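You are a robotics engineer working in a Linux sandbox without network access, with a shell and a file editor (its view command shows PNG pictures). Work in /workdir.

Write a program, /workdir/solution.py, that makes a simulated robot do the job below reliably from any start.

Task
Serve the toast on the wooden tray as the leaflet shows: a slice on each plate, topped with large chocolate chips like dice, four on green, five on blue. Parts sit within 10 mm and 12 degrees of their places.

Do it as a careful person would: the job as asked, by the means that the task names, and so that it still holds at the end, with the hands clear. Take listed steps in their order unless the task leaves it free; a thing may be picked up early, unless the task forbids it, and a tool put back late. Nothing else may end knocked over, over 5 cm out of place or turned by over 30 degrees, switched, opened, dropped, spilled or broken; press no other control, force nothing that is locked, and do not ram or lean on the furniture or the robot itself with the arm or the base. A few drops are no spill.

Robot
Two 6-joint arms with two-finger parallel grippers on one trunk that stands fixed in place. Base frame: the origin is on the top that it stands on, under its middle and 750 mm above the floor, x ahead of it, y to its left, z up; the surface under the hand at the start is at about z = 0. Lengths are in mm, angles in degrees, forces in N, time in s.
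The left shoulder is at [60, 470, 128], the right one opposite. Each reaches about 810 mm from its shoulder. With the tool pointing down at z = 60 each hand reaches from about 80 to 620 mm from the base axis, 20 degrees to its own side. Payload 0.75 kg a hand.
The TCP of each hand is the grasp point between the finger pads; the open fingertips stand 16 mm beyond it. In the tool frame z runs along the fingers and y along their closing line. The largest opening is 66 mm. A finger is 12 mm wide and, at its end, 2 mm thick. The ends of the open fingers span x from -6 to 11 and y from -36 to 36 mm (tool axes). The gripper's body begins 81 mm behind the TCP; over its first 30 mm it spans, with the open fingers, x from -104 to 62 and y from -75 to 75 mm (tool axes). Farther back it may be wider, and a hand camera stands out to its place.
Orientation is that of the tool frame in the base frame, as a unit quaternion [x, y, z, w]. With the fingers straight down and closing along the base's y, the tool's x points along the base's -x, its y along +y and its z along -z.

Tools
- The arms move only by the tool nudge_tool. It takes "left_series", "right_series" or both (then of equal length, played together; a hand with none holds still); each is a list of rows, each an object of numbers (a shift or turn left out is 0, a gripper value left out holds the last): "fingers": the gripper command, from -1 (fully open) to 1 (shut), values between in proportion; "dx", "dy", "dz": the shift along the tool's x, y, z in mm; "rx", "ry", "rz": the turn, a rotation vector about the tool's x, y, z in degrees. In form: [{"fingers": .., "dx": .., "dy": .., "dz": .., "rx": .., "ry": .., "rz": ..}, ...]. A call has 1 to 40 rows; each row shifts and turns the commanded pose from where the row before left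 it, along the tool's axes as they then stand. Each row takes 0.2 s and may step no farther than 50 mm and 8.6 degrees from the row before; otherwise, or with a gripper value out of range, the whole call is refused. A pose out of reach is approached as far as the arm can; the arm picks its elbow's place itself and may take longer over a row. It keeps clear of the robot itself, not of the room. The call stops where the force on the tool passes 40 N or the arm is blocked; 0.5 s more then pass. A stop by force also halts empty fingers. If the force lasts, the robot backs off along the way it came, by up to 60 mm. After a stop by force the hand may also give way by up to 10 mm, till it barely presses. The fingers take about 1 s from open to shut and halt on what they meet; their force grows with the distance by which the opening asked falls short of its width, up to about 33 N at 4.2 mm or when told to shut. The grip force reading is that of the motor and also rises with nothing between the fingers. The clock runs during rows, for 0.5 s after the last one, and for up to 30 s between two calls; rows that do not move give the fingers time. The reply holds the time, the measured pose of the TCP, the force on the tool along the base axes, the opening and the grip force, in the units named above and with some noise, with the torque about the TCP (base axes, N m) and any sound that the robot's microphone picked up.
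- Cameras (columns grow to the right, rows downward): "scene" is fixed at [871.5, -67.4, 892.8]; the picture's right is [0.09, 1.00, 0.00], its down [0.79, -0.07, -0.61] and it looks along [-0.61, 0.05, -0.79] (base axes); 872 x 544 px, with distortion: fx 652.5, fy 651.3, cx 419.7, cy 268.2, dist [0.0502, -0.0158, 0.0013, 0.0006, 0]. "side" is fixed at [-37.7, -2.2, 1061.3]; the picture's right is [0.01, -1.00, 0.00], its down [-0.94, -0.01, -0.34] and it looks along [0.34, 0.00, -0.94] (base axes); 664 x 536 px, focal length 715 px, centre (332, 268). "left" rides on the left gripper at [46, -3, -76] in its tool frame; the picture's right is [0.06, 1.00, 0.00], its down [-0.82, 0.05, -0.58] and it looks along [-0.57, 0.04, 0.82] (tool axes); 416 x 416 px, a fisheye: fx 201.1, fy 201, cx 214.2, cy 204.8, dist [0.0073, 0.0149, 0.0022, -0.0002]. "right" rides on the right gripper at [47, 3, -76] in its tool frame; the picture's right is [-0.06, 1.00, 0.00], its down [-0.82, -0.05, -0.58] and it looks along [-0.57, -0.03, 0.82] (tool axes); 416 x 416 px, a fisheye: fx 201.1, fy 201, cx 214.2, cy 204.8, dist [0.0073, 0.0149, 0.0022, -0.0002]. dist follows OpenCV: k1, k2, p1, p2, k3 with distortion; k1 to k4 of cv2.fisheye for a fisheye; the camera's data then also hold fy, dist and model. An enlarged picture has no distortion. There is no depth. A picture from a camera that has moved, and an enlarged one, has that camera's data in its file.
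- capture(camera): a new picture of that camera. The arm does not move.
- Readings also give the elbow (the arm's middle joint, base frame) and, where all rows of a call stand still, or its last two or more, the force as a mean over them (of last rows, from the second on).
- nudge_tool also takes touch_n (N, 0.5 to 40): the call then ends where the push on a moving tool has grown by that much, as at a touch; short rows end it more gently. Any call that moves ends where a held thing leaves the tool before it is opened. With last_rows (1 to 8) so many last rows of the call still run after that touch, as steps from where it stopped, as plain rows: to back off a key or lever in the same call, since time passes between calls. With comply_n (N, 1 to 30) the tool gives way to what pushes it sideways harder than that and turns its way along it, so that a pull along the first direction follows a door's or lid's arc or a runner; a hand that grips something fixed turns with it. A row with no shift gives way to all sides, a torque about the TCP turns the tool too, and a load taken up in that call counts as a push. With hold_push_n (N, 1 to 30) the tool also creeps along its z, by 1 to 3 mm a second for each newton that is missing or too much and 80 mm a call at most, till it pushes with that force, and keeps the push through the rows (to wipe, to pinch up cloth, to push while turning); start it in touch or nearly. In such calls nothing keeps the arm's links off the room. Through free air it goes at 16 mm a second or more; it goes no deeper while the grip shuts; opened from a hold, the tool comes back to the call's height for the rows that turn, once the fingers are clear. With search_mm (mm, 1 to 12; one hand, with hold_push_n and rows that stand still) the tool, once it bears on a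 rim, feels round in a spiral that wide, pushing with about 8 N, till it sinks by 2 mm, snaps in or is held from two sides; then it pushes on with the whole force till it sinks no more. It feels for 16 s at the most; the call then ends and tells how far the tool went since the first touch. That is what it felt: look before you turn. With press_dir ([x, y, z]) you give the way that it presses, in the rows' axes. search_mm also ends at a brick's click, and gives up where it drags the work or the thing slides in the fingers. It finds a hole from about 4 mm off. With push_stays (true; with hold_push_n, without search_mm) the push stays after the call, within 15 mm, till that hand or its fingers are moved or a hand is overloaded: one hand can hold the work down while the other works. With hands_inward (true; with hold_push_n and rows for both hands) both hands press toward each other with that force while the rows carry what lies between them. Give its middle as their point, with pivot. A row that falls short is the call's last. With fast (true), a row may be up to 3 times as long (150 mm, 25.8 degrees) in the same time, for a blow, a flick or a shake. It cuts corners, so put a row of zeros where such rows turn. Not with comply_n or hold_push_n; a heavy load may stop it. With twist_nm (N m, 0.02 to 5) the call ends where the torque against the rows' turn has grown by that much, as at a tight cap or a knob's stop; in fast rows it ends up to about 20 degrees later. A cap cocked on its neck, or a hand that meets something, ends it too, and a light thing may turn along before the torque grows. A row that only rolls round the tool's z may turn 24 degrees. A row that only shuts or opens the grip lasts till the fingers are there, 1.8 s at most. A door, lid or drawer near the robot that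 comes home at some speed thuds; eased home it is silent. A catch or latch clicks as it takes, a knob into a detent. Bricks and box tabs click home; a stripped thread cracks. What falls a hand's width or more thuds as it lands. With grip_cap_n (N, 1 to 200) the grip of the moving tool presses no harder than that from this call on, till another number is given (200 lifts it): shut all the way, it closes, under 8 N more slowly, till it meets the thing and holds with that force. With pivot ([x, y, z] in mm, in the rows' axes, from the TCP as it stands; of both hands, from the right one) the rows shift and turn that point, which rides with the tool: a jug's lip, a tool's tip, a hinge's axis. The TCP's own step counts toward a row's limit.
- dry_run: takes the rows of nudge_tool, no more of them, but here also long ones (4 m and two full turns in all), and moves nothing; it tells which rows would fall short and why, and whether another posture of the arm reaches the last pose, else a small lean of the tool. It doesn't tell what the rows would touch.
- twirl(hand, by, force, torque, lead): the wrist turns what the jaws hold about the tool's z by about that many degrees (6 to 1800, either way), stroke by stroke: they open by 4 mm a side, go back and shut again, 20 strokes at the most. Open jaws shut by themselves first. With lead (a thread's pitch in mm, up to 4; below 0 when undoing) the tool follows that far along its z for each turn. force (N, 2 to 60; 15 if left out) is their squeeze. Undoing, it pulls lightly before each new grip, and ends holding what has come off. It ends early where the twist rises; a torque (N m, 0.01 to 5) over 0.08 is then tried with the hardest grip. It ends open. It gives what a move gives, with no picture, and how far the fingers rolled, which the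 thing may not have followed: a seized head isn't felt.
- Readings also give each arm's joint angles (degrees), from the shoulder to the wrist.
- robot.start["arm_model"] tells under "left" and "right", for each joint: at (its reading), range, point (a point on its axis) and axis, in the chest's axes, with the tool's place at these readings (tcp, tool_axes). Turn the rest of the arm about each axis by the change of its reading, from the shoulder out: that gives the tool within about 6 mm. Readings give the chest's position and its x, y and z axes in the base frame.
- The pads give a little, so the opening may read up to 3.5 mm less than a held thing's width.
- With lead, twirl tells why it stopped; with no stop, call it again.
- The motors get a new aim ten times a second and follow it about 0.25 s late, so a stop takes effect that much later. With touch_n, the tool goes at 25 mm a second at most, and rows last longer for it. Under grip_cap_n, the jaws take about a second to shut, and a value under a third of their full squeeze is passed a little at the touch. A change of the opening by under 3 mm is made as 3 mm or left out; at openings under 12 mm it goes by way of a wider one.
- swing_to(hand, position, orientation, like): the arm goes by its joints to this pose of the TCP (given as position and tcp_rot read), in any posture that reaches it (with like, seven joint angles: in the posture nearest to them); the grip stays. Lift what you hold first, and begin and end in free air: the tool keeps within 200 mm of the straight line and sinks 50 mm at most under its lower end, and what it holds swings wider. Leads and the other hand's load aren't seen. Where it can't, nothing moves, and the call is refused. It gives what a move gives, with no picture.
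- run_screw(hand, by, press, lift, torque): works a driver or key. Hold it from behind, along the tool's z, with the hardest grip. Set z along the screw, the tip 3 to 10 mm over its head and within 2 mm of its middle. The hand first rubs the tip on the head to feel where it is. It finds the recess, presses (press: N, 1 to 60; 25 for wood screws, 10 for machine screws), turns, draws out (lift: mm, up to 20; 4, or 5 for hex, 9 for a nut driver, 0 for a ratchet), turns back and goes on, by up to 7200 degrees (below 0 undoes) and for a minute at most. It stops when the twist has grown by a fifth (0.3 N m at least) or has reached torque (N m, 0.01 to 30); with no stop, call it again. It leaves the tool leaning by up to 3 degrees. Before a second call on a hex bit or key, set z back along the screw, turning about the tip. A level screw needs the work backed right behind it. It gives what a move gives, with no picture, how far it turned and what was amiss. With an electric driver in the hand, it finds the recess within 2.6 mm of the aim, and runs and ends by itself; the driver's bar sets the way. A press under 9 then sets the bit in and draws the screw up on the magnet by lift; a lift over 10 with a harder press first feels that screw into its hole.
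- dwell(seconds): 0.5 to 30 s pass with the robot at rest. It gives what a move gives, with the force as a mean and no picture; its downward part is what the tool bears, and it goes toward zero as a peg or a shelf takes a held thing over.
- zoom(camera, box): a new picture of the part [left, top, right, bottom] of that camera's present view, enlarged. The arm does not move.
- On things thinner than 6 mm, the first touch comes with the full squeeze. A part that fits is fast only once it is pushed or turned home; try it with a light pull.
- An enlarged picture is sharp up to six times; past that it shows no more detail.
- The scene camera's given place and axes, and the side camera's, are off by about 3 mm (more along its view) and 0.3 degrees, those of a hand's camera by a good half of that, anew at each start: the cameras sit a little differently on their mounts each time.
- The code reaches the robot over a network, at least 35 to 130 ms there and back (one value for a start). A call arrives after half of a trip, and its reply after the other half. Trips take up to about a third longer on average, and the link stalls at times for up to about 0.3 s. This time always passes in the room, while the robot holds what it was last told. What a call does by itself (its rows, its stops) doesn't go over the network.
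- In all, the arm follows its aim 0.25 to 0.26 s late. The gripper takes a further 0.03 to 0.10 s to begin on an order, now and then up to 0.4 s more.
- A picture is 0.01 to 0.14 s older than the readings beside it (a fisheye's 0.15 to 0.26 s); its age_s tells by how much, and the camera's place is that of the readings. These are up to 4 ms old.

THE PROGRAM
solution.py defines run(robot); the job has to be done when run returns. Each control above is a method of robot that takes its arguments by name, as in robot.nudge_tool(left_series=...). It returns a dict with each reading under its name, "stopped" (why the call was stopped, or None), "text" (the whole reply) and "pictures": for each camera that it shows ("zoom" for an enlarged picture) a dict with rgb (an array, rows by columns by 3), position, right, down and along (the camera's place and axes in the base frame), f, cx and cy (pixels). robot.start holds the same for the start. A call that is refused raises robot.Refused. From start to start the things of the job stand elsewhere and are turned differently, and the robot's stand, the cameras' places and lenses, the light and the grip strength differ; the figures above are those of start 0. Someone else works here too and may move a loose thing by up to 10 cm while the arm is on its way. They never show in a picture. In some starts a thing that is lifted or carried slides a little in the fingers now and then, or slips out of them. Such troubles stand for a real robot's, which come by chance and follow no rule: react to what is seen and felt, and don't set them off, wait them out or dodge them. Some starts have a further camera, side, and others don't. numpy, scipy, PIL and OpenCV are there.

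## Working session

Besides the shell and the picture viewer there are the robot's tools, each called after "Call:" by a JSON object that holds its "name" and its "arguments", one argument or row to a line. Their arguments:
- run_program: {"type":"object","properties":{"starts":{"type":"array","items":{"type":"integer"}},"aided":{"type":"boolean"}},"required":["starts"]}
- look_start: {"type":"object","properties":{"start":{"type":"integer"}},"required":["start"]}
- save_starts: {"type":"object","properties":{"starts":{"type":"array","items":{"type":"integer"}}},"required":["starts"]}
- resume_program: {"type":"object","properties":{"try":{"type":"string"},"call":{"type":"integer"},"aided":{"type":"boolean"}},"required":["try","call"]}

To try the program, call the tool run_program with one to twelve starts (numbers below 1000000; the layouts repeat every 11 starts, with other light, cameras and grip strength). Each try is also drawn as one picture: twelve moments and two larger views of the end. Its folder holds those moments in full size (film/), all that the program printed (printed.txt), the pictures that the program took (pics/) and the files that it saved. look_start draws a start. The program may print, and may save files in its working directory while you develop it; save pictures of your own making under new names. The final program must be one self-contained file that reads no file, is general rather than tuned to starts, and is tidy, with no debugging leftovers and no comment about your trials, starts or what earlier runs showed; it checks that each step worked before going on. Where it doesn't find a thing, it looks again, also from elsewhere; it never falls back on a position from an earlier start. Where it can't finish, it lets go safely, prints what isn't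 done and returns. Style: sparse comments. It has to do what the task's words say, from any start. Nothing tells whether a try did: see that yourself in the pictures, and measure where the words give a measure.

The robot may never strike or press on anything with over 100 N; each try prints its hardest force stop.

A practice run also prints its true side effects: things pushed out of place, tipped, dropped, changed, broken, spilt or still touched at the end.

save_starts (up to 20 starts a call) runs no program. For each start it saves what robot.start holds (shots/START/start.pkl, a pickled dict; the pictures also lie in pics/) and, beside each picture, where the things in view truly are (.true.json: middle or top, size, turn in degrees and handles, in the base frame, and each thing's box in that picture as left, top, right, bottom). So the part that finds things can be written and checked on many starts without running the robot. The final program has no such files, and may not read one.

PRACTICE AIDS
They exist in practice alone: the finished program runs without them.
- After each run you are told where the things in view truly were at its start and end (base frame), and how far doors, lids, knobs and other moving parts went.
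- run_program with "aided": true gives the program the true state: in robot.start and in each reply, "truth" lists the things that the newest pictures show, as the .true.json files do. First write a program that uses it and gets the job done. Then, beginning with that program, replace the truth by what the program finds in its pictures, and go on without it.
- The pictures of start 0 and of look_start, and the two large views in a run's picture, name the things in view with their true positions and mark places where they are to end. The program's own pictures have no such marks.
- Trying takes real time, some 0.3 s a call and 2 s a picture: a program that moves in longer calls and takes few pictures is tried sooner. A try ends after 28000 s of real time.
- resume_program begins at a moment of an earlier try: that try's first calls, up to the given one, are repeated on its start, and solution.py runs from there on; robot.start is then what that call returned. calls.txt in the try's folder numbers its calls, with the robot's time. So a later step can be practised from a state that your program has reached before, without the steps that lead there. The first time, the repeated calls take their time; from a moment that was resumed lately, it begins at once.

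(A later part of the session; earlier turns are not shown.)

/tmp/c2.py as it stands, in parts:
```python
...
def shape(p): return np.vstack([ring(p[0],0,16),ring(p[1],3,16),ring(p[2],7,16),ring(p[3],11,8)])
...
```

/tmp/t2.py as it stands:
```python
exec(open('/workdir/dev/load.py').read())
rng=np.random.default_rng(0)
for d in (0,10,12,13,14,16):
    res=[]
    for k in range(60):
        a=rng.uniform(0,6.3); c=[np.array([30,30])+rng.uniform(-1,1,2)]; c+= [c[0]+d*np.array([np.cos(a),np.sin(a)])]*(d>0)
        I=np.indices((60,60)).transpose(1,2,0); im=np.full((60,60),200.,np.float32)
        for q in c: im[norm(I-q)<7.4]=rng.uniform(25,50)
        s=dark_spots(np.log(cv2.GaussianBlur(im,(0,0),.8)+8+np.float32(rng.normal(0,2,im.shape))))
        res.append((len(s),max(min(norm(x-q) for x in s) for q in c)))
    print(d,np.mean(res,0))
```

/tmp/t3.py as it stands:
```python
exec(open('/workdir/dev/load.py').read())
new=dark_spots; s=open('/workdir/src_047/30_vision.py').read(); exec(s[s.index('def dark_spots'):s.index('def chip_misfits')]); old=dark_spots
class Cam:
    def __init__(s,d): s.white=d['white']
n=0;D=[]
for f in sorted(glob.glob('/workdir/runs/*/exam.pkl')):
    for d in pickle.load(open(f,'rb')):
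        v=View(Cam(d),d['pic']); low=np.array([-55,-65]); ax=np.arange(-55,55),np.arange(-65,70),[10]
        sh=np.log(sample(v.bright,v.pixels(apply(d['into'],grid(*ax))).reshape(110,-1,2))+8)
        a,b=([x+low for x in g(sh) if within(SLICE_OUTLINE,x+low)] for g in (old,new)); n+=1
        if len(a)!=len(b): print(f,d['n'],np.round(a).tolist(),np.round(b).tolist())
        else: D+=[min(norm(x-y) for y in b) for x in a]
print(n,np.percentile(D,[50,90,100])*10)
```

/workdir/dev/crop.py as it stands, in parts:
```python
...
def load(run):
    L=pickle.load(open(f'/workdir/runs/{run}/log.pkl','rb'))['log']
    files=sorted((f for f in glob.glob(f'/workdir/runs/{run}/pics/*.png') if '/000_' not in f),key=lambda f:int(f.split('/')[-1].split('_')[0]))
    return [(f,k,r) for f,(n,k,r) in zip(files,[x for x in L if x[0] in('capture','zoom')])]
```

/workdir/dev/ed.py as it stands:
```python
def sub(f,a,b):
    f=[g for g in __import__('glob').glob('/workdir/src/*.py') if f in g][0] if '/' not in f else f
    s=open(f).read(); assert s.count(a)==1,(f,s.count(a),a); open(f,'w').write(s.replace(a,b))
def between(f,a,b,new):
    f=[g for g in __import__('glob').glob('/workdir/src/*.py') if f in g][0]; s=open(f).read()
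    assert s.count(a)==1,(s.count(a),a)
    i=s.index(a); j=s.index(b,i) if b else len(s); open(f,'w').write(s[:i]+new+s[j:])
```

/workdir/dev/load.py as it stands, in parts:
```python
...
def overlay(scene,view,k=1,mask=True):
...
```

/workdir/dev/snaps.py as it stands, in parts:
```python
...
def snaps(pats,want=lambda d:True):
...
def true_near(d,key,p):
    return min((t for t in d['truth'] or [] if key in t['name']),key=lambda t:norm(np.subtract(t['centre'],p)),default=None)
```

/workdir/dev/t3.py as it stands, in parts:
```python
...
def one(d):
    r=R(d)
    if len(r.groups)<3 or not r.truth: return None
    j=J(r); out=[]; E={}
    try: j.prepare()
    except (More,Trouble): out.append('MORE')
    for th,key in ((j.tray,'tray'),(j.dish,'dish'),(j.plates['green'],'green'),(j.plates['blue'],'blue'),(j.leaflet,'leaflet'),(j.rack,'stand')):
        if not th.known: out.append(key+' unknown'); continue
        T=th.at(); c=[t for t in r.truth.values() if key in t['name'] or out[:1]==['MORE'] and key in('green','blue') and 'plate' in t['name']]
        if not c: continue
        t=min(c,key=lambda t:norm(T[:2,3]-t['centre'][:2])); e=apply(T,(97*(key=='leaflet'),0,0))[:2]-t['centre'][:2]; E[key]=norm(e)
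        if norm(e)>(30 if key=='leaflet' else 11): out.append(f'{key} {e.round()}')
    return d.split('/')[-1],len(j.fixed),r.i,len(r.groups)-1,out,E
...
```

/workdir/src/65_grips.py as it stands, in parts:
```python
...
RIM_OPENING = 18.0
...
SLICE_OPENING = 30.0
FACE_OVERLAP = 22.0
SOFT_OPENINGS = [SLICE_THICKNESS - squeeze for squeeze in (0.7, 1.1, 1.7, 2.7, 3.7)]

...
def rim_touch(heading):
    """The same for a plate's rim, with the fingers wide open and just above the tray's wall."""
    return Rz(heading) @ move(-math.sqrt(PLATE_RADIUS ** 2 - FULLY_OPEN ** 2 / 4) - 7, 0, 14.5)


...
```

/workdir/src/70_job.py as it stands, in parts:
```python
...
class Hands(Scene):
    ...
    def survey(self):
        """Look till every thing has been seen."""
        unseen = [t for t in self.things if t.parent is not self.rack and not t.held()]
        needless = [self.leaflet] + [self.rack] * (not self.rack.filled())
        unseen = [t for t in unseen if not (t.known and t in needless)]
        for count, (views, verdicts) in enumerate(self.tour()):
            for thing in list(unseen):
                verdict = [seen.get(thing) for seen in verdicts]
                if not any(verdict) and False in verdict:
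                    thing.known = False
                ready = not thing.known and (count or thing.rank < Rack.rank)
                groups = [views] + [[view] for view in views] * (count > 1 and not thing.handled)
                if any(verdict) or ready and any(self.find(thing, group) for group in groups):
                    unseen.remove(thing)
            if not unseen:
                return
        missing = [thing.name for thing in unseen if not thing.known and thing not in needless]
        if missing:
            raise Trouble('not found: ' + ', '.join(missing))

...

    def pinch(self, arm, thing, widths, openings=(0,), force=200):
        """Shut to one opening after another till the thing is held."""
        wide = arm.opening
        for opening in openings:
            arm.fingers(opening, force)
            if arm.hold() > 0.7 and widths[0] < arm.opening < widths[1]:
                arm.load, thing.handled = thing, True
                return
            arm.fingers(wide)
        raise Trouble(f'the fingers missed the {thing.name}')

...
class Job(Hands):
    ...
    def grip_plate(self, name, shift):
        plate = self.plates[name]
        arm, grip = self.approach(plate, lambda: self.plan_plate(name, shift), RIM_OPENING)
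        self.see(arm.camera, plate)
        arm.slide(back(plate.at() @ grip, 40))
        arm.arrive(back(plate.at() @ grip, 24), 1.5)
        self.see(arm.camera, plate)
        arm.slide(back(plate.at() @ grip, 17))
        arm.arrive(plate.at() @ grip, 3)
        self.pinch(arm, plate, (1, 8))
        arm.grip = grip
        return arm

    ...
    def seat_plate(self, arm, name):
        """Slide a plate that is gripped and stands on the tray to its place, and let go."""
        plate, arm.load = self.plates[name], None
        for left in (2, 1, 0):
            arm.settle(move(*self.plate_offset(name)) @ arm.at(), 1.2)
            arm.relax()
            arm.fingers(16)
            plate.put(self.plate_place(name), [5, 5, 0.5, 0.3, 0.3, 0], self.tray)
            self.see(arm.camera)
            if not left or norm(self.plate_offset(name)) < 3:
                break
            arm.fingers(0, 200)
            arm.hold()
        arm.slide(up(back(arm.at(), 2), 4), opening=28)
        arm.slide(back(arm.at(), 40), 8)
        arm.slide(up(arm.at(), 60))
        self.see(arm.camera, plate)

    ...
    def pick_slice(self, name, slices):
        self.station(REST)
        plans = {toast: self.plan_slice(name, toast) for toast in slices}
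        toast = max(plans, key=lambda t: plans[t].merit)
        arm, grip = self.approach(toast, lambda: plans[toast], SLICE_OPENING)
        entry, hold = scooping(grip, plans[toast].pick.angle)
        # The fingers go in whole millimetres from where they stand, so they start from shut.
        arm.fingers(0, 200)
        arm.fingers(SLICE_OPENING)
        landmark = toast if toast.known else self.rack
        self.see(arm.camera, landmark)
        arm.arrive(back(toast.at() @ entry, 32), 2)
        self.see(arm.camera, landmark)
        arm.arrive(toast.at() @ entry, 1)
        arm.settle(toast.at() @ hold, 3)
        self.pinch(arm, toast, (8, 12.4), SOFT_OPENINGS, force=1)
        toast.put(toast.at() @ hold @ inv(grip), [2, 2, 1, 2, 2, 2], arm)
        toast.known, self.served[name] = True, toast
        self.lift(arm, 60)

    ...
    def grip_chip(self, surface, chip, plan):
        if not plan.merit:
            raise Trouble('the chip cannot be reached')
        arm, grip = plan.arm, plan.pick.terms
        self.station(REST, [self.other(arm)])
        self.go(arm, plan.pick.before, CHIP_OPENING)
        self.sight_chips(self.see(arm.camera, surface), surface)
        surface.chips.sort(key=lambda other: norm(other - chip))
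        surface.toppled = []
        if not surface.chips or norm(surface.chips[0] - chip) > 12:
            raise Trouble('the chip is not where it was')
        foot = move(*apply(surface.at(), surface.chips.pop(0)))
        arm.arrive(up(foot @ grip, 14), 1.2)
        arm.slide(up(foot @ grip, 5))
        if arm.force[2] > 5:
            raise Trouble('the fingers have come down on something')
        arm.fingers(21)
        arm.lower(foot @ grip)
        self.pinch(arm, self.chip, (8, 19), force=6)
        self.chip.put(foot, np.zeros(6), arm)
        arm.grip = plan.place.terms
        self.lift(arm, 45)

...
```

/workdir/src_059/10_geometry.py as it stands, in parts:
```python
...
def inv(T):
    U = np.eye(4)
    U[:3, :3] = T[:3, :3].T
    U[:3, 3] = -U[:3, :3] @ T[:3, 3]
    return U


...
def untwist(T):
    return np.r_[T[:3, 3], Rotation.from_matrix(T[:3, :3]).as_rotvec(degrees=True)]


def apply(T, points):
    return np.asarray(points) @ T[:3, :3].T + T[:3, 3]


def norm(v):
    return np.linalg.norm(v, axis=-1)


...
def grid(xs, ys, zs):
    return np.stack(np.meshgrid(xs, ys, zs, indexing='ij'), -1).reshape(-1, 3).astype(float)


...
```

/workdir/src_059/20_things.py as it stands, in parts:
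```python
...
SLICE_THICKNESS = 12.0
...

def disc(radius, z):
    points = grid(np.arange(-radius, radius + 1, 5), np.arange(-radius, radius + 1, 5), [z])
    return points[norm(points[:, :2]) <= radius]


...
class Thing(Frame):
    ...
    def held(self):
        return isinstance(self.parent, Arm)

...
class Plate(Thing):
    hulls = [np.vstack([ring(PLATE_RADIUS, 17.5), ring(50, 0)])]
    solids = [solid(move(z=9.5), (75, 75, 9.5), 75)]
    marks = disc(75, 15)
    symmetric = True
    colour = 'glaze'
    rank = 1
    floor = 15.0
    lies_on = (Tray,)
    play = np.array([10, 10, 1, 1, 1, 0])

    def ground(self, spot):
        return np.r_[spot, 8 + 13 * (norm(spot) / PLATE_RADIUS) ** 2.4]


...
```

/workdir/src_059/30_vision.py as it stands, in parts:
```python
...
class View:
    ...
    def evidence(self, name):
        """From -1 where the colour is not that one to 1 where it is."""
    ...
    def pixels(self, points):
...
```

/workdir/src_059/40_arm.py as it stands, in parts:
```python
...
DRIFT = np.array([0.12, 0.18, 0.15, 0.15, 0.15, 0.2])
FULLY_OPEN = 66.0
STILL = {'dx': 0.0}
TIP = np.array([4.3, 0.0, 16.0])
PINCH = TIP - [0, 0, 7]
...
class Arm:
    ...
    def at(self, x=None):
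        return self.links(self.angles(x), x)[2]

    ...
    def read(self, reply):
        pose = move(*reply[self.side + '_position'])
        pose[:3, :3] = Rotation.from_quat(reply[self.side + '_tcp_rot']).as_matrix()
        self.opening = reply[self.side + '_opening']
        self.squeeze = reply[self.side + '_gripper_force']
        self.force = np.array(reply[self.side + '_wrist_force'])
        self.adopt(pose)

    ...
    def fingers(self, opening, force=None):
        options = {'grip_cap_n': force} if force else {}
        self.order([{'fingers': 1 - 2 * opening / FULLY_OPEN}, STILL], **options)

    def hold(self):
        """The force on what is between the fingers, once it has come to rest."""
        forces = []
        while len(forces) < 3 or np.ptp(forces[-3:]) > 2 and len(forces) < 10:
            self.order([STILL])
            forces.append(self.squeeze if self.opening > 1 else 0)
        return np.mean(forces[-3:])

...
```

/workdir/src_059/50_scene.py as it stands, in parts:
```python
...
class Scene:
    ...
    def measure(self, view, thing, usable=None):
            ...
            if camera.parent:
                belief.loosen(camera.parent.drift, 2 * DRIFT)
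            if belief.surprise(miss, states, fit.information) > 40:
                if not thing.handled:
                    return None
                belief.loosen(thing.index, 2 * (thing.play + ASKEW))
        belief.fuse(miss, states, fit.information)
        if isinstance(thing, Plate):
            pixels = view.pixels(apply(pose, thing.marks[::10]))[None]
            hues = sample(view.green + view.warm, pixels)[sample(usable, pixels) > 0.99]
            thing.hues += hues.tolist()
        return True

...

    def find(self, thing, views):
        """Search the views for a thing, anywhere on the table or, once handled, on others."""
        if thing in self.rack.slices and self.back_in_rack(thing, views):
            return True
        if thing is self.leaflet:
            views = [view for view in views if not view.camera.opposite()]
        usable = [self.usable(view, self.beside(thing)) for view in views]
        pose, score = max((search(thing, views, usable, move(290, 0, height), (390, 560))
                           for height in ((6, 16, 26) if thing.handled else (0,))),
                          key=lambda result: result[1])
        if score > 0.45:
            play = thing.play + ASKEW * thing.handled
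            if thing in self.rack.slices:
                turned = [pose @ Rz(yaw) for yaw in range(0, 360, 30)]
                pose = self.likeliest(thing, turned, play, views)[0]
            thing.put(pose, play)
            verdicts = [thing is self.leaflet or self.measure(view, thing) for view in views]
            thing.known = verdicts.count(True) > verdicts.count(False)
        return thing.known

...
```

View /workdir/pics/m.png

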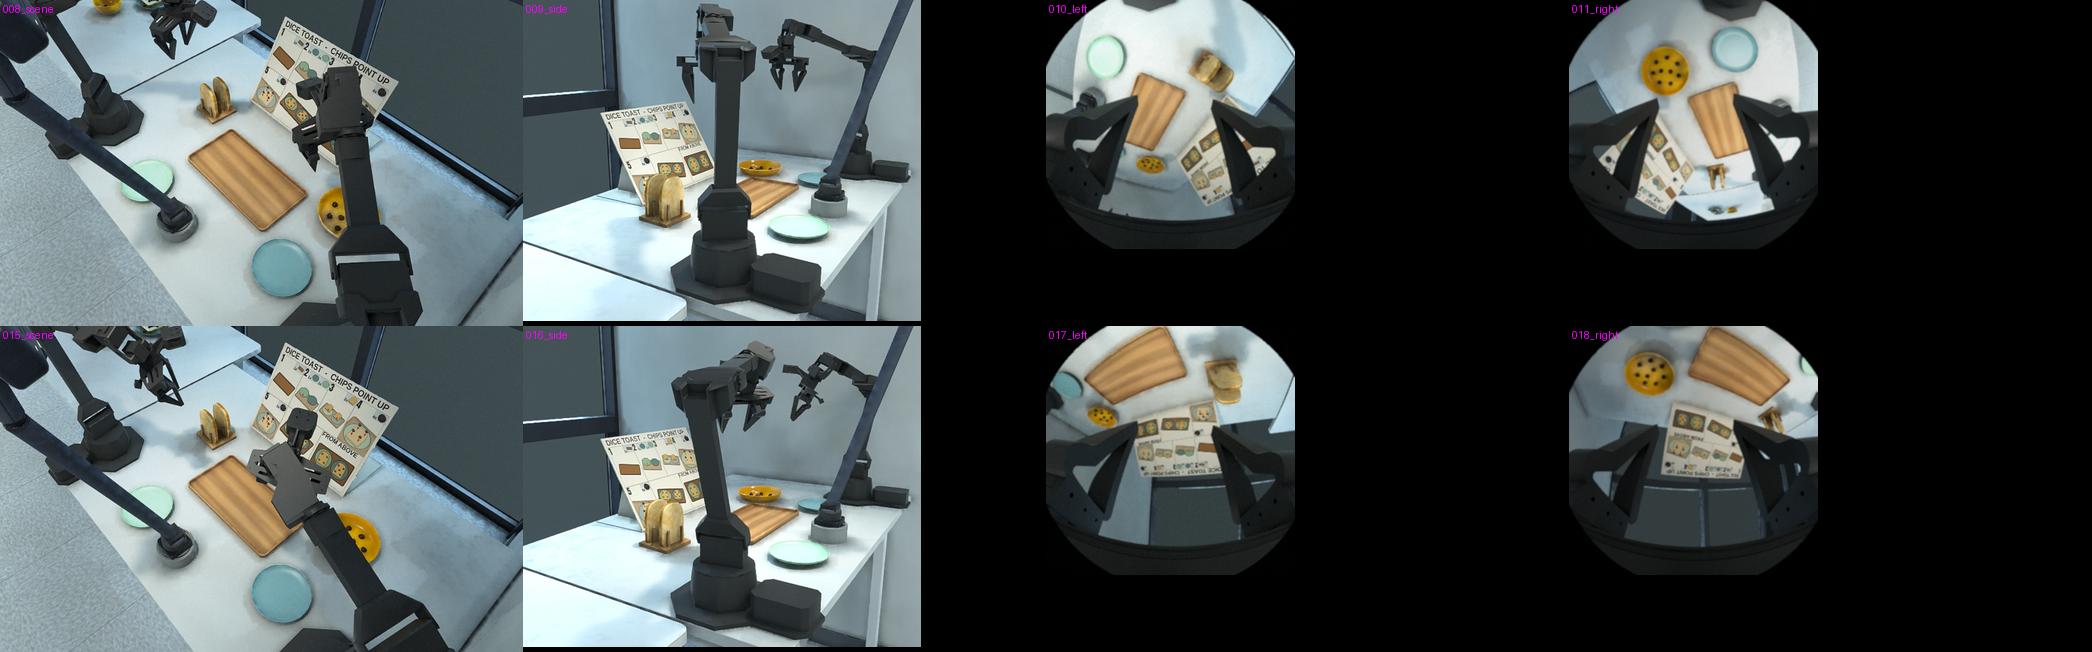

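```bash
cd /workdir; sed -n '/^class Camera/,/^def sample/p' src/30_vision.py | grep -v "^$" | head -135; cat > /tmp/a.py <<'E'
import sys; sys.argv=['x']; __name__='x'
exec(open('/workdir/dev/t3.py').read())
_s=search; ims=[]
def search(thing,views,usable,near,reach,*a):
    p,sc=_s(thing,views,usable,near,reach,*a)
    if isinstance(thing,Plate) and np.ndim(reach):
        print(thing.name,[v.camera.name for v in views] if len(views)==1 else len(views),p[:2,3],round(float(sc),2),end=' | ')
        if len(views)==4 and len(ims)<2 and 'blue' in thing.name: ims.append(np.hstack([cv2.resize(np.uint8(np.clip(128+127*v.evidence('glaze')*u,0,255)),(int(260*u.shape[1]/u.shape[0]),260)) for v,u in zip(views,usable)]))
    return p,sc
print(one('/workdir/runs/060_start96')[:5]); cv2.imwrite('/workdir/pics/m.png',np.vstack(ims))
E
python3 /tmp/a.py
```

```text
class Camera(Frame):
    def __init__(self, belief, name, pose, sigma, arm=None):
        super().__init__(belief, pose, sigma, arm)
        self.name = name
        self.white = None
    def opposite(self):
        return not self.parent and self.at()[0, 2] < 0
class View:
    """A picture as colour maps that shadows change little."""
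    def __init__(self, camera, picture):
        self.camera = camera
        self.lens = picture
        rgb = cv2.GaussianBlur(np.float32(picture['rgb']), (0, 0), 0.7)
        self.bright = rgb.max(2)
        self.pale = np.clip((rgb[..., 0] - 215) / 40, 0, 1)
        self.glare = np.float32(rgb.min(2) > 240)
        self.inside = np.zeros(self.bright.shape, np.uint8)
        self.inside[2:-2, 2:-2] = 1
        if picture.get('model') == 'fisheye':
            rows, columns = np.indices(self.bright.shape)
            far = np.hypot(columns - picture['cx'], rows - picture['cy']) > 1.07 * picture['f']
            self.inside[far] = 0
        log = np.log(rgb + 8)
        green = log[..., 1] - (log[..., 0] + log[..., 2]) / 2
        warm = (log[..., 0] - log[..., 2]) / 2
        if camera.white is None:
            grey = (self.bright > 90) & (abs(green) < 0.1) & (abs(warm) < 0.25)
            likeness = grey * (1 + self.cover([apply(inv(camera.at()), Table.hulls[0])], 0))
            camera.white = [np.median(c[likeness == likeness.max()]) for c in (green, warm)]
        self.green = green - np.float32(camera.white[0])
        self.warm = warm - np.float32(camera.white[1])
        self.glaze = self.green - np.maximum(self.warm, self.warm / 4)
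        self.on_tray = self.bare_tray = 0
    def toast(self, pale):
        wood = np.clip((0.24 * self.warm - self.green) / 0.03, 0, 1) * self.bare_tray
        return (2 * self.warm - self.green + pale / 4) * (1 - wood)
    def colour(self, name):
        """About 1 on a thing of that colour and 0 around it."""
        if name == 'glaze':
            return np.clip(self.glaze, -0.1, 0.2) / 0.1
        if name == 'yellow':
            return np.clip(self.warm, 0, 0.7) / 0.5
        if name == 'toast':
            return np.clip(self.toast(self.pale), -0.3, 1.2) / 0.4
        if name == 'dark':
            return 1 - np.minimum(self.bright, 200) / 100
        return np.clip(self.warm, -0.1, 0.45) / 0.3
    def evidence(self, name):
        """From -1 where the colour is not that one to 1 where it is."""
        if name == 'glaze':
            burnt_out = np.minimum(self.bright - 250, 0) / 15
            level = np.maximum((self.glaze - 0.05 + 0.08 * self.on_tray) / 0.04, burnt_out)
        elif name == 'yellow':
            level = np.minimum((self.green - 0.11) / 0.05, (self.warm - 0.2) / 0.1)
        elif name == 'toast':
            level = (self.toast(self.pale * self.on_tray) - 0.12) / 0.12
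        elif name == 'print':
            level = (cv2.morphologyEx(self.warm, cv2.MORPH_CLOSE, np.ones((9, 9))) - 0.21) / 0.07
        else:
            level = (self.warm - 0.17) / 0.08
        return np.clip(level, -1, 1)
    def pixels(self, points):
        lens = self.lens
        k = lens.get('dist')
        if lens.get('model') == 'fisheye':
            r = np.hypot(points[:, 0], points[:, 1]) + 1e-9
            t = np.arctan2(r, points[:, 2])
            t *= np.polyval([k[3], k[2], k[1], k[0], 1], t * t)
            flat = points[:, :2] * (t / r)[:, None]
        else:
            flat = np.clip(points[:, :2] / np.maximum(points[:, 2:], 1), -5, 5)
            if k is not None:
                a, b = flat.T
                r = np.minimum(a * a + b * b, 2)
                gain = np.polyval([k[4], k[1], k[0], 1], r) + 2 * (k[2] * b + k[3] * a)
                flat = flat * gain[:, None] + r[:, None] * [k[3], k[2]]
        return flat * [lens['f'], lens.get('fy', lens['f'])] + [lens['cx'], lens['cy']]
    def cover(self, bodies, margin):
        """The pixels on convex bodies, which are given in the camera's frame."""
        mask = np.zeros_like(self.inside)
        for body in bodies:
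            if unit(body)[:, 2].max() > 0.1:
                outline = np.int32(np.round(self.pixels(silhouette(body, 4)[0])))
                cv2.fillPoly(mask, [outline], 1)
                if margin:
                    cv2.polylines(mask, [outline], True, 1, 2 * margin)
        return mask
    def outline(self, hulls, pose):
        """Outline points in the thing's frame, with their pixels and outward normals."""
        bodies = [apply(pose, hull) for hull in hulls]
        parts = []
        for body in bodies:
            points, tangents = silhouette(body, 1.0)
            pixels = self.pixels(points)
            steps = self.pixels(points + tangents) - pixels
            keep = np.diff(np.floor(np.cumsum(norm(steps)) / 3), prepend=0) > 0
            others = [other for other in bodies if other is not body]
            free = self.inside > self.cover(others, 2)
            keep &= sample(np.float32(free), pixels[None])[0] > 0.99
            parts.append((points[keep], pixels[keep], unit(steps[keep])[:, ::-1] * [1, -1]))
        points, pixels, normals = map(np.vstack, zip(*parts))
        return apply(inv(pose), points), pixels, normals
def find_edges(colour, usable, pixels, normals, reach):
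    """How far along each normal the colour falls off; NaN where it does not."""
    offsets = np.arange(-reach - 4, reach + 4.1, 0.5)
    lines = pixels[:, None] + offsets[:, None] * normals[:, None]
    taps = np.arange(-6, 7)
    kernel = -np.sign(taps) if reach > 4 else -taps * np.exp(-taps ** 2 / 10)
    kernel = np.float32(kernel / kernel[kernel > 0].sum())[None]
    fall = cv2.filter2D(sample(colour, lines), -1, kernel, borderType=cv2.BORDER_REPLICATE)
    clear = cv2.erode(sample(usable, lines), np.ones((1, 9))) > 0.99
    score = np.minimum(fall, 1.5) * (1 - 0.3 * abs(offsets) / reach)
    score[~clear | (abs(offsets) > reach)] = 0
    rows = np.arange(len(pixels))
    best = np.clip(score.argmax(1), 4, len(offsets) - 5)
    found = score[rows, best] > 0.35
    best += np.argmax([fall[rows, best + d] for d in range(-3, 4)], 0) - 3
    a, b, c = (fall[rows, best + d] for d in (-1, 0, 1))
    peak = offsets[best] + np.clip((a - c) / np.minimum(a - 2 * b + c, -1e-6), -2, 2) / 4
    return np.where(found, peak, np.nan), clear[:, len(offsets) // 2]
# Support is the share of the visible outline that edges bear out, glare counting neither way;
# count is its length in points.
Fit = collections.namedtuple('Fit', 'pose information support count')
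def fit_outline(view, thing, pose, spread, usable):
    """Fit a thing's pose in the camera's frame to the edges in the picture."""
    hulls, colour = thing.shapes(), view.colour(thing.colour)
    prior = np.linalg.inv(spread)
    shift, reach = np.zeros(6), None
    for last in range(14, -1, -1):
        points, pixels, normals = view.outline(hulls, pose @ twist(shift))
        if len(points) < 12:
            return Fit(pose, None, 0.0, 0)
        def across(v):
            return ((view.pixels(apply(pose @ twist(v), points)) - pixels) * normals).sum(1)
        slope = linearise(across, shift, range(6 - thing.symmetric))[1]
green plate 4 [ 130. -270.] 0.66 | blue plate 4 [ 20. 180.] 0.27 | blue plate 4 [ 15. 190.] 0.4 | blue plate 4 [ 15. 185.] 0.39 | blue plate ['scene'] [ 25. 180.] 0.32 | blue plate ['side'] [ 10. 205.] 0.33 | blue plate ['left'] [ 25. 185.] 0.04 | blue plate ['right'] [675. -60.] 0.0 | blue plate 4 [ 655. -110.] 0.02 | blue plate ['scene'] [ 25. 180.] 0.32 | blue plate ['side'] [ 10. 205.] 0.32 | blue plate ['left'] [670. 165.] 0.0 | blue plate ['right'] [ 230. -555.] 0.0 | blue plate 4 [ 15. 185.] 0.37 | blue plate ['scene'] [ 25. 180.] 0.32 | blue plate ['side'] [ 10. 205.] 0.32 | blue plate ['left'] [675. 180.] 0.0 | blue plate ['right'] [ 25. 170.] 0.1 | ('060_start96', 2, 5, 5, ['MORE', 'blue unknown'])
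```

View /workdir/pics/m.png

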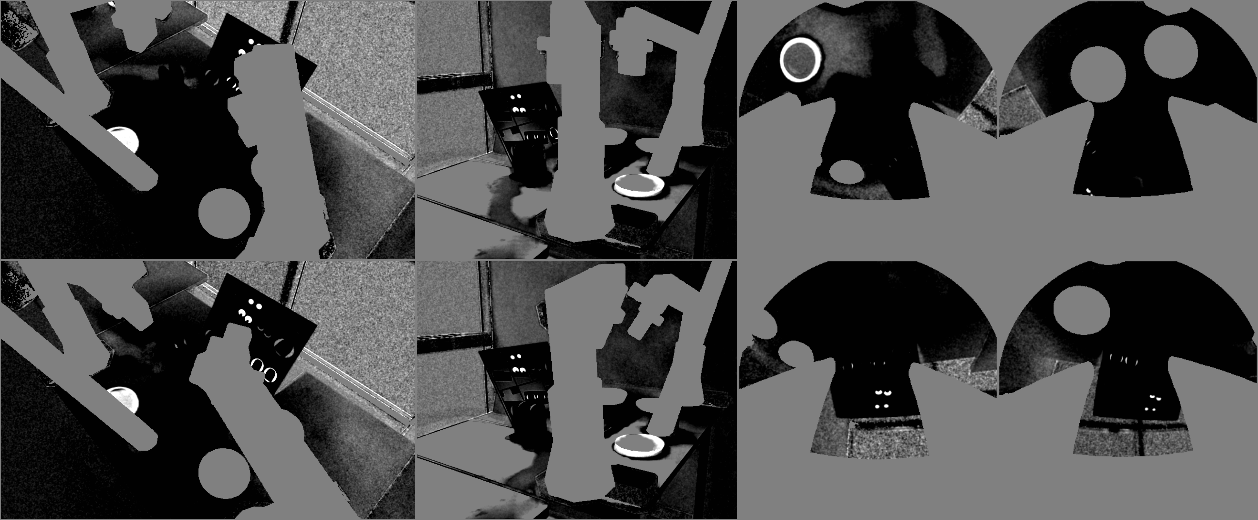

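```bash
cd /workdir && python3 - <<'E'
exec(open('/workdir/dev/ed.py').read())
sub('20_','''def disc(radius, z):
    points = grid(np.arange(-radius, radius + 1, 5), np.arange(-radius, radius + 1, 5), [z])
    return points[norm(points[:, :2]) <= radius]''','''def disc(radius, z, hole=0):
    points = grid(np.arange(-radius, radius + 1, 5), np.arange(-radius, radius + 1, 5), [z])
    return np.array([point for point in points if hole <= norm(point[:2]) <= radius])''')
sub('20_','''    marks = disc(75, 15)''','''    # Glare or a slice may hide the middle.
    marks = disc(75, 15, hole=52)''')
sub('50_','thing.marks[::10]','thing.marks[::5]')
sub('50_','def find(self, thing, views):','def find(self, thing, views, least):')
sub('50_','if score > 0.45:','if score > least:')
sub('70_','''                if any(verdict) or ready and any(self.find(thing, group) for group in groups):''','''                finds = (self.find(thing, group, 0.45 - 0.06 * count) for group in groups)
                if any(verdict) or ready and any(finds):''')
sub('65_','FULLY_OPEN ** 2 / 4) - 7,','FULLY_OPEN ** 2 / 4) - 4.5,')
E
cat dev/t2.py; python3 /tmp/a.py; time python3 dev/t3.py 046,047,048,049,050,056,060
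```

```text
"""python3 dev/t2.py a-b : finder test on saved starts; prints anomalies"""
import os; os.environ['OMP_NUM_THREADS']=os.environ['OPENBLAS_NUM_THREADS']='1'
exec(open('/workdir/dev/load.py').read()); cv2.setNumThreads(0)
import multiprocessing as mp
LAY={}
for s in list(range(20))+list(range(100,200)):
    for t in truth(s): LAY.setdefault(s%11,{})[t['name']]=t
_se=search; SC=[]
def search(thing,views,usable,near,reach,*a):
    r=_se(thing,views,usable,near,reach,*a)
    if np.size(reach)>1: SC.append(r)
    return r
def one(s):
    sc=Scene(Shot(s)); cams=[c for c in sc.fixed if c.name!=os.environ.get('SKIP')]+[a.camera for a in sc.arms]; views=[sc.view(c) for c in cams]
    [sc.sight_fingers(v) for v in views if v.camera.parent]
    tr=truth(s); out=[]; scores={}
    for th,key in ((sc.tray,'tray'),(sc.dish,'dish'),(sc.plates['green'],'plate'),(sc.plates['blue'],'plate'),(sc.leaflet,'leaflet'),(sc.rack,'stand')):
        ok=sc.find(th,views); T=th.at() if ok else SC[-1][0]; score=SC[-1][1]
        c=[t for t in tr if key in t['name']]
        if not c: continue
        t=min(c,key=lambda t:norm(T[:2,3]-t['centre'][:2])); d=apply(T,(97*(key=='leaflet'),0,0))[:2]-t['centre'][:2]
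        dy=0 if th.symmetric else (bearing(T[:,0])-t['yaw']+45)%90-45
        scores[key]=min(score,scores.get(key,9))
        if key=='plate' and ok: scores[t['name']]=np.median(th.hues)
        if not ok or norm(d)>(35 if key=='leaflet' else 10) or abs(dy)>6 or score<.55: out.append(f"{t['name']}:{int(ok)} s{score:.2f} {d.round()} {dy:.0f}")
    return s,out,scores
if __name__=='__main__':
    S=[n for p in sys.argv[1].split(',') for n in range(int(p.split('-')[0]),int(p.split('-')[-1])+1)]
    with mp.Pool(2) as p: R=p.map(one,S)
    for s,out,_ in R:
        if out: print(s,' | '.join(out))
    for k in ('tray','dish','plate','leaflet','stand','green plate','blue plate'): print(k,100*np.percentile([r[2][k] for r in R if k in r[2]],[0,5,25,50,95,100]))
green plate 4 [ 125. -270.] 0.81 | blue plate 4 [ 15. 180.] 0.57 | ('060_start96', 2, 2, 5, [])multiprocessing.pool.RemoteTraceback: 
"""
Traceback (most recent call last):
  File "/workdir/dev/t3.py", line 35, in one
    try: j.prepare()
         ~~~~~~~~~^^
  File "/workdir/src/70_job.py", line 664, in prepare
    self.look(camera)
    ~~~~~~~~~^^^^^^^^
  File "/workdir/src/50_scene.py", line 232, in look
    view = self.view(camera)
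  File "/workdir/src/50_scene.py", line 34, in view
    picture = self.robot.capture(camera=camera.name)['pictures'][camera.name]
              ~~~~~~~~~~~~~~~~~~^^^^^^^^^^^^^^^^^^^^
  File "/workdir/dev/t3.py", line 23, in capture
    def capture(s,camera): return dict(pictures={camera:s.groups[s.i][0][camera]})
                                                        ~~~~~~~~~~~~~~~~^^^^^^^^
KeyError: 'side'
"""

The above exception was the direct cause of the following exception:

Traceback (most recent call last):
  File "/workdir/dev/t3.py", line 48, in <module>
    with mp.Pool(2) as p: Rs=[x for x in p.map(one,list(D.values())) if x]
                                         ~~~~~^^^^^^^^^^^^^^^^^^^^^^
KeyError: 'side'

real	0m59.366s
user	1m55.467s
sys	0m0.586s
```

```bash
cd /workdir && python3 - <<'E'
exec(open('/workdir/dev/ed.py').read())
between('70_','    def pinch(self','            if arm.hold() > 0.7','''    def pinch(self, arm, thing, widths, wide, closings):
        """Try one opening and force after another till the thing is held."""
        for opening, force in closings:
            arm.fingers(opening, force)
''')
sub('70_','self.pinch(arm, plate, (1, 8))','self.pinch(arm, plate, (1, 8), RIM_OPENING, [(0, NO_CAP)])')
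sub('70_','        self.pinch(arm, toast, (8, 12.4), SOFT_OPENINGS, force=1)','''        arm.fingers(SLICE_THICKNESS + 2)
        self.pinch(arm, toast, (8, 12.7), SLICE_OPENING, SOFT_CLOSINGS)''')
sub('70_','self.pinch(arm, self.chip, (8, 19), force=6)','self.pinch(arm, self.chip, (8, 19), 21, [(0, 6)])')
sub('65_','SOFT_OPENINGS = [SLICE_THICKNESS - squeeze for squeeze in (0.7, 1.1, 1.7, 2.7, 3.7)]','''# A last step of 2 mm is made as 3 mm. That holds toast lightly, and the motor adds no squeeze.
SOFT_CLOSINGS = [(SLICE_THICKNESS + 0.04, NO_CAP)]
SOFT_CLOSINGS += [(SLICE_THICKNESS - squeeze, 1) for squeeze in (0.7, 1.7, 2.7)]''')
s=open('/workdir/src/70_job.py').read().replace('arm.fingers(0, 200)','arm.fingers(0, NO_CAP)'); open('/workdir/src/70_job.py','w').write(s)
sub('40_','FULLY_OPEN = 66.0\n','FULLY_OPEN = 66.0\nNO_CAP = 200\n')
s=open('/workdir/dev/t2.py').read().replace('sc.find(th,views)','sc.find(th,views,.45)'); open('/workdir/dev/t2.py','w').write(s)
s=open('/workdir/dev/t3.py').read().replace("except (More,Trouble): out.append('MORE')","except (More,Trouble): out.append('MORE')\n    except KeyError: pass"); open('/workdir/dev/t3.py','w').write(s)
E
grep -n TROUBLE runs/060_start89/diag.txt | cut -c1-300; n=$(grep TROUBLE runs/060_start89/diag.txt | sed 's/.*\[\([0-9]*\) p.*/\1/'); python3 dev/calls.py 060_start89 $((n-24))-$((n-10)) | cut -c1-150;  python3 dev/t3.py 046,047,048,049,050,056,060; timeout 500 python3 dev/t2.py 100-199 | grep -i "plate"
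```

```text
5:l op 11.5/1.9 S0 e1 -> 11.5/1.9 h-47 l47 S1 e10 -> 11.5/1.7 h-28 l55 S0 e5 [195 p58] TROUBLE slice on the blue plate
171 capture side
172 capture right
173 left 40 [] 316.3 [283.1, -50.6, 163.2] F [0.3, 0.1, -1.3] op 11.5 2.1 [51, 37, 0, 62, 52, 79, 29] 
174 left 40 [] 324.9 [310.0, -51.5, 164.3] F [1.8, -1.7, -0.9] op 11.5 1.7 [48, 35, 0, 67, 58, 72, -118] 
175 left 16 [] 328.7 [314.4, -50.5, 128.1] F [0.5, -0.4, 1.6] op 11.5 1.7 [48, 37, 0, 72, 61, 67, -147] 
176 capture left
177 capture scene
178 capture side
179 capture right
180 left 40 [] 339.6 [279.8, -61.8, 128.8] F [1.1, -1.0, -1.7] op 11.5 2.5 [57, 27, 0, 82, 48, 48, -176] 
181 left 1 [] 340.4 [279.1, -61.9, 128.7] F [0.7, -0.8, -2.7] op 11.5 1.4 [57, 27, 0, 82, 47, 48, -175] 
182 left 1 [] 341.2 [279.1, -61.9, 128.7] F [0.4, -0.6, -1.8] op 11.5 1.9 [57, 27, 0, 82, 47, 48, -175] 
183 left 1 [] 342.0 [279.1, -61.9, 128.7] F [0.5, -0.8, -2.5] op 11.5 2.0 [57, 27, 0, 82, 47, 48, -175] 
184 left 1 [] 342.8 [279.1, -61.9, 128.7] F [0.3, -0.1, -2.5] op 11.5 2.4 [57, 27, 0, 82, 47, 48, -175] 
185 left 6 [] 344.6 [277.9, -60.6, 186.8] F [3.2, -3.5, -1.1] op 11.5 2.1 [57, 21, 0, 82, 47, 48, -176] 
44 runs
056_start107 2 3 5 []
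tray [2.7 4.6 6.5]
dish [3.5 5.8 8.3]
green [2.  4.2 6.2]
blue [3.9 5.2 6.2]
leaflet [3.6 6.1 8.5]
stand [2.6 4.3 5.7]
107 green plate:0 s0.43 [2. 2.] 0
129 blue plate:1 s0.48 [ 3. -8.] 0
132 wooden tray:0 s0.27 [0. 3.] -2 | green plate:1 s0.52 [-3. -1.] 0 | blue plate:0 s0.15 [ 4. -4.] 0
143 green plate:0 s0.37 [-2.  0.] 0
174 blue plate:1 s0.51 [ 1. -8.] 0
184 green plate:0 s0.38 [ 2. -3.] 0
187 green plate:0 s0.28 [3. 0.] 0
189 blue plate:1 s0.91 [13. -3.] 0
plate [15.2 47.5 83.5 88.8 96.6 97.3]
green plate [ 4.9  7.3  9.6 11.1 13.9 14.8]
blue plate [-7.5 -5.4 -3.6 -2.7  0.1  5.4]
```

```bash
cd /workdir && sed -n 1,43p src/40_arm.py; sed -n 5,7p runs/060_start89/diag.txt | cut -c1-400; python3 - <<'E'
import pickle
L=pickle.load(open('/workdir/runs/060_start89/log.pkl','rb'))
print([j.get('range') for j in L['start']['arm_model']['left']['joints']] if isinstance(L['start']['arm_model']['left'],dict) and 'joints' in L['start']['arm_model']['left'] else str(L['start']['arm_model']['left'])[:600])
L=L['log']
print(L[179][2]['text'][:200].replace('\n',' | '))
E
cat > /tmp/b.py <<'E'
exec(open('/workdir/dev/snaps.py').read())
ims=[]
for j,v,d in snaps('060_start89',lambda d:47<=d['n']<=54):
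    t=j.served['blue']; c=apply(t.at(),(0,2.4,0)); u=true_near(d,'slice',c)
    print(d['n'],d['call'],d['cam'],untwist(inv(j.left.at())@t.at()).round(), (c-u['centre']).round() if u else None)
    if d['n']<=50:
        im=overlay(j,v); p=v.pixels(apply(inv(v.camera.at()),c[None]))[0].astype(int); r=200 if d['cam']=='left' else 80
        ims.append(cv2.resize(cv2.getRectSubPix(im,(2*r,2*r),(float(p[0]),float(p[1]))),(380,380)))
cv2.imwrite('/workdir/pics/m.png',np.hstack(ims)[...,::-1])
E
python3 /tmp/b.py
```

```text
# The arms

UPPER_ARM, FOREARM, HAND, BEND = 305.9, 300.0, 199.7, 11.31
JOINT_LOW = np.array([-165, -95, 35, -165, 14, -165])
JOINT_HIGH = np.array([165, 62, 160, 165, 120, 165])
DRIFT = np.array([0.12, 0.18, 0.15, 0.15, 0.15, 0.2])
FULLY_OPEN = 66.0
NO_CAP = 200
STILL = {'dx': 0.0}
TIP = np.array([4.3, 0.0, 16.0])
PINCH = TIP - [0, 0, 7]
HAND_BOXES = [((-30, -75, -111), (30, 75, -81)), ((-104, -22, -152), (-55, 22, -108)),
              ((40, -14, -95), (62, 14, -68)), ((-55, -35, -200), (40, 35, -111))]
LINK_BOXES = [((-35, -35, 130), (35, 35, UPPER_ARM + 35)), ((-35, -35, 0), (35, 35, FOREARM + 25))]
SHOULDER_BOX = ((-50, -45, -40), (35, 45, 130))
STANDS = [np.vstack([ring(85, 0, 8), ring(55, 130, 8)]) + [60, y, 0] for y in (-470, 470)]
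STANDS += [np.vstack([ring(40, 0, 8) + [15, 0, 0], ring(20, 650, 8) - [170, 0, 0]])]


def box_points(low, high, step):
    axes = [np.linspace(a, b, int(np.ceil((b - a) / step)) + 1) for a, b in zip(low, high)]
    points = grid(*axes)
    return points[((points == low) | (points == high)).sum(1) >= 2]


HAND_POINTS = np.vstack([box_points(*box, 25) for box in HAND_BOXES])
LINK_POINTS = [box_points(*box, 70) for box in LINK_BOXES]


def finger_pair(opening, depths):
    """Corners of both fingers at these distances behind their tips."""
    finger = np.vstack([grid((-0.4 - 0.18 * d, 9 + 0.26 * d), (0, 2.3 + 0.22 * d), [TIP[2] - d])
                        for d in depths]) + [0, opening / 2, 0]
    return [finger, finger * [1, -1, 1]]


def link_poses(base, q):
    upper = base @ Rz(q[0]) @ Ry(q[1] + BEND)
    fore = upper @ move(z=UPPER_ARM) @ Ry(q[2] - BEND)
    return upper, fore, fore @ move(z=FOREARM) @ Rz(q[3]) @ Ry(q[4]) @ Rz(q[5]) @ move(z=HAND)

l op 11.5/1.9 S0 e1 -> 11.5/1.9 h-47 l47 S1 e10 -> 11.5/1.7 h-28 l55 S0 e5 [195 p58] TROUBLE slice on the blue plate
S0 e4 -> 11.5/1.5 h-39 l58 S0 e7 [218 p68] slice [-1.5  7.3  2.5  1.3  2.4 11.4] T [-2.6  6.9] z16-30 y11 t1
[232 p72] slice [-1.3  7.7  2.   2.6 -1.3 10.1] T [-2.6  6.9] z16-30 y11 t1
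{'at': [64.12, 41.04, 0.0, 31.16, 0.0, 108.83, 63.89], 'range': [[-175.0, 175.0], [-104.0, 70.0], [0.0, 0.0], [2.0, 178.0], [-175.0, 175.0], [-105.0, 126.0], [-175.0, 175.0]], 'point': [[60.0, 470.0, -48.0], [60.0, 470.0, 0.0], [60.0, 470.0, 0.0], [165.6, 252.4, 187.2], [248.7, 81.0, 248.4], [290.3, -4.6, 278.9], [289.4, -2.9, 174.2]], 'axis': [[0.0, 0.0, -1.0], [0.8997, 0.4365, 0.0], [0.0, 0.0, 0.0], [0.8997, 0.4365, 0.0], [-0.4156, 0.8566, -0.3058], [0.8997, 0.4365, 0.0], [0.0079, -0.0161, 0.9998]], 'slides': [False, False, False, False, False, False, False], 'tcp': [288.8, -1.4, 79.2], 'too
time_s: 339.6 | left_position: [279.8, -61.8, 128.8] | left_tcp_rot: [0.897, -0.209, -0.022, 0.39] | left_wrist_force: [1.1, -1.0, -1.7] | left_ft_torque: [0.02, 0.06, -0.07] | left_opening: 11.5 | left_gripper_f
47 169 left [ -3.   0.  50. -87. -23. -24.] [-1. -0.  2.]
48 170 scene [ -3.   0.  50. -87. -23. -24.] [-1. -0.  2.]
49 171 side [ -3.   0.  50. -87. -23. -24.] [-1. -0.  2.]
50 172 right [ -3.   0.  50. -87. -23. -24.] [-1. -0.  2.]
51 176 left [ -8.   1.  60. -84. -35. -36.] [-7. -6. -3.]
52 177 scene [ -8.   1.  60. -84. -35. -36.] [-7. -6. -3.]
53 178 side [ -8.   1.  60. -84. -35. -36.] [-7. -6. -3.]
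54 179 right [ -8.   1.  60. -84. -35. -36.] [-7. -6. -3.]
```

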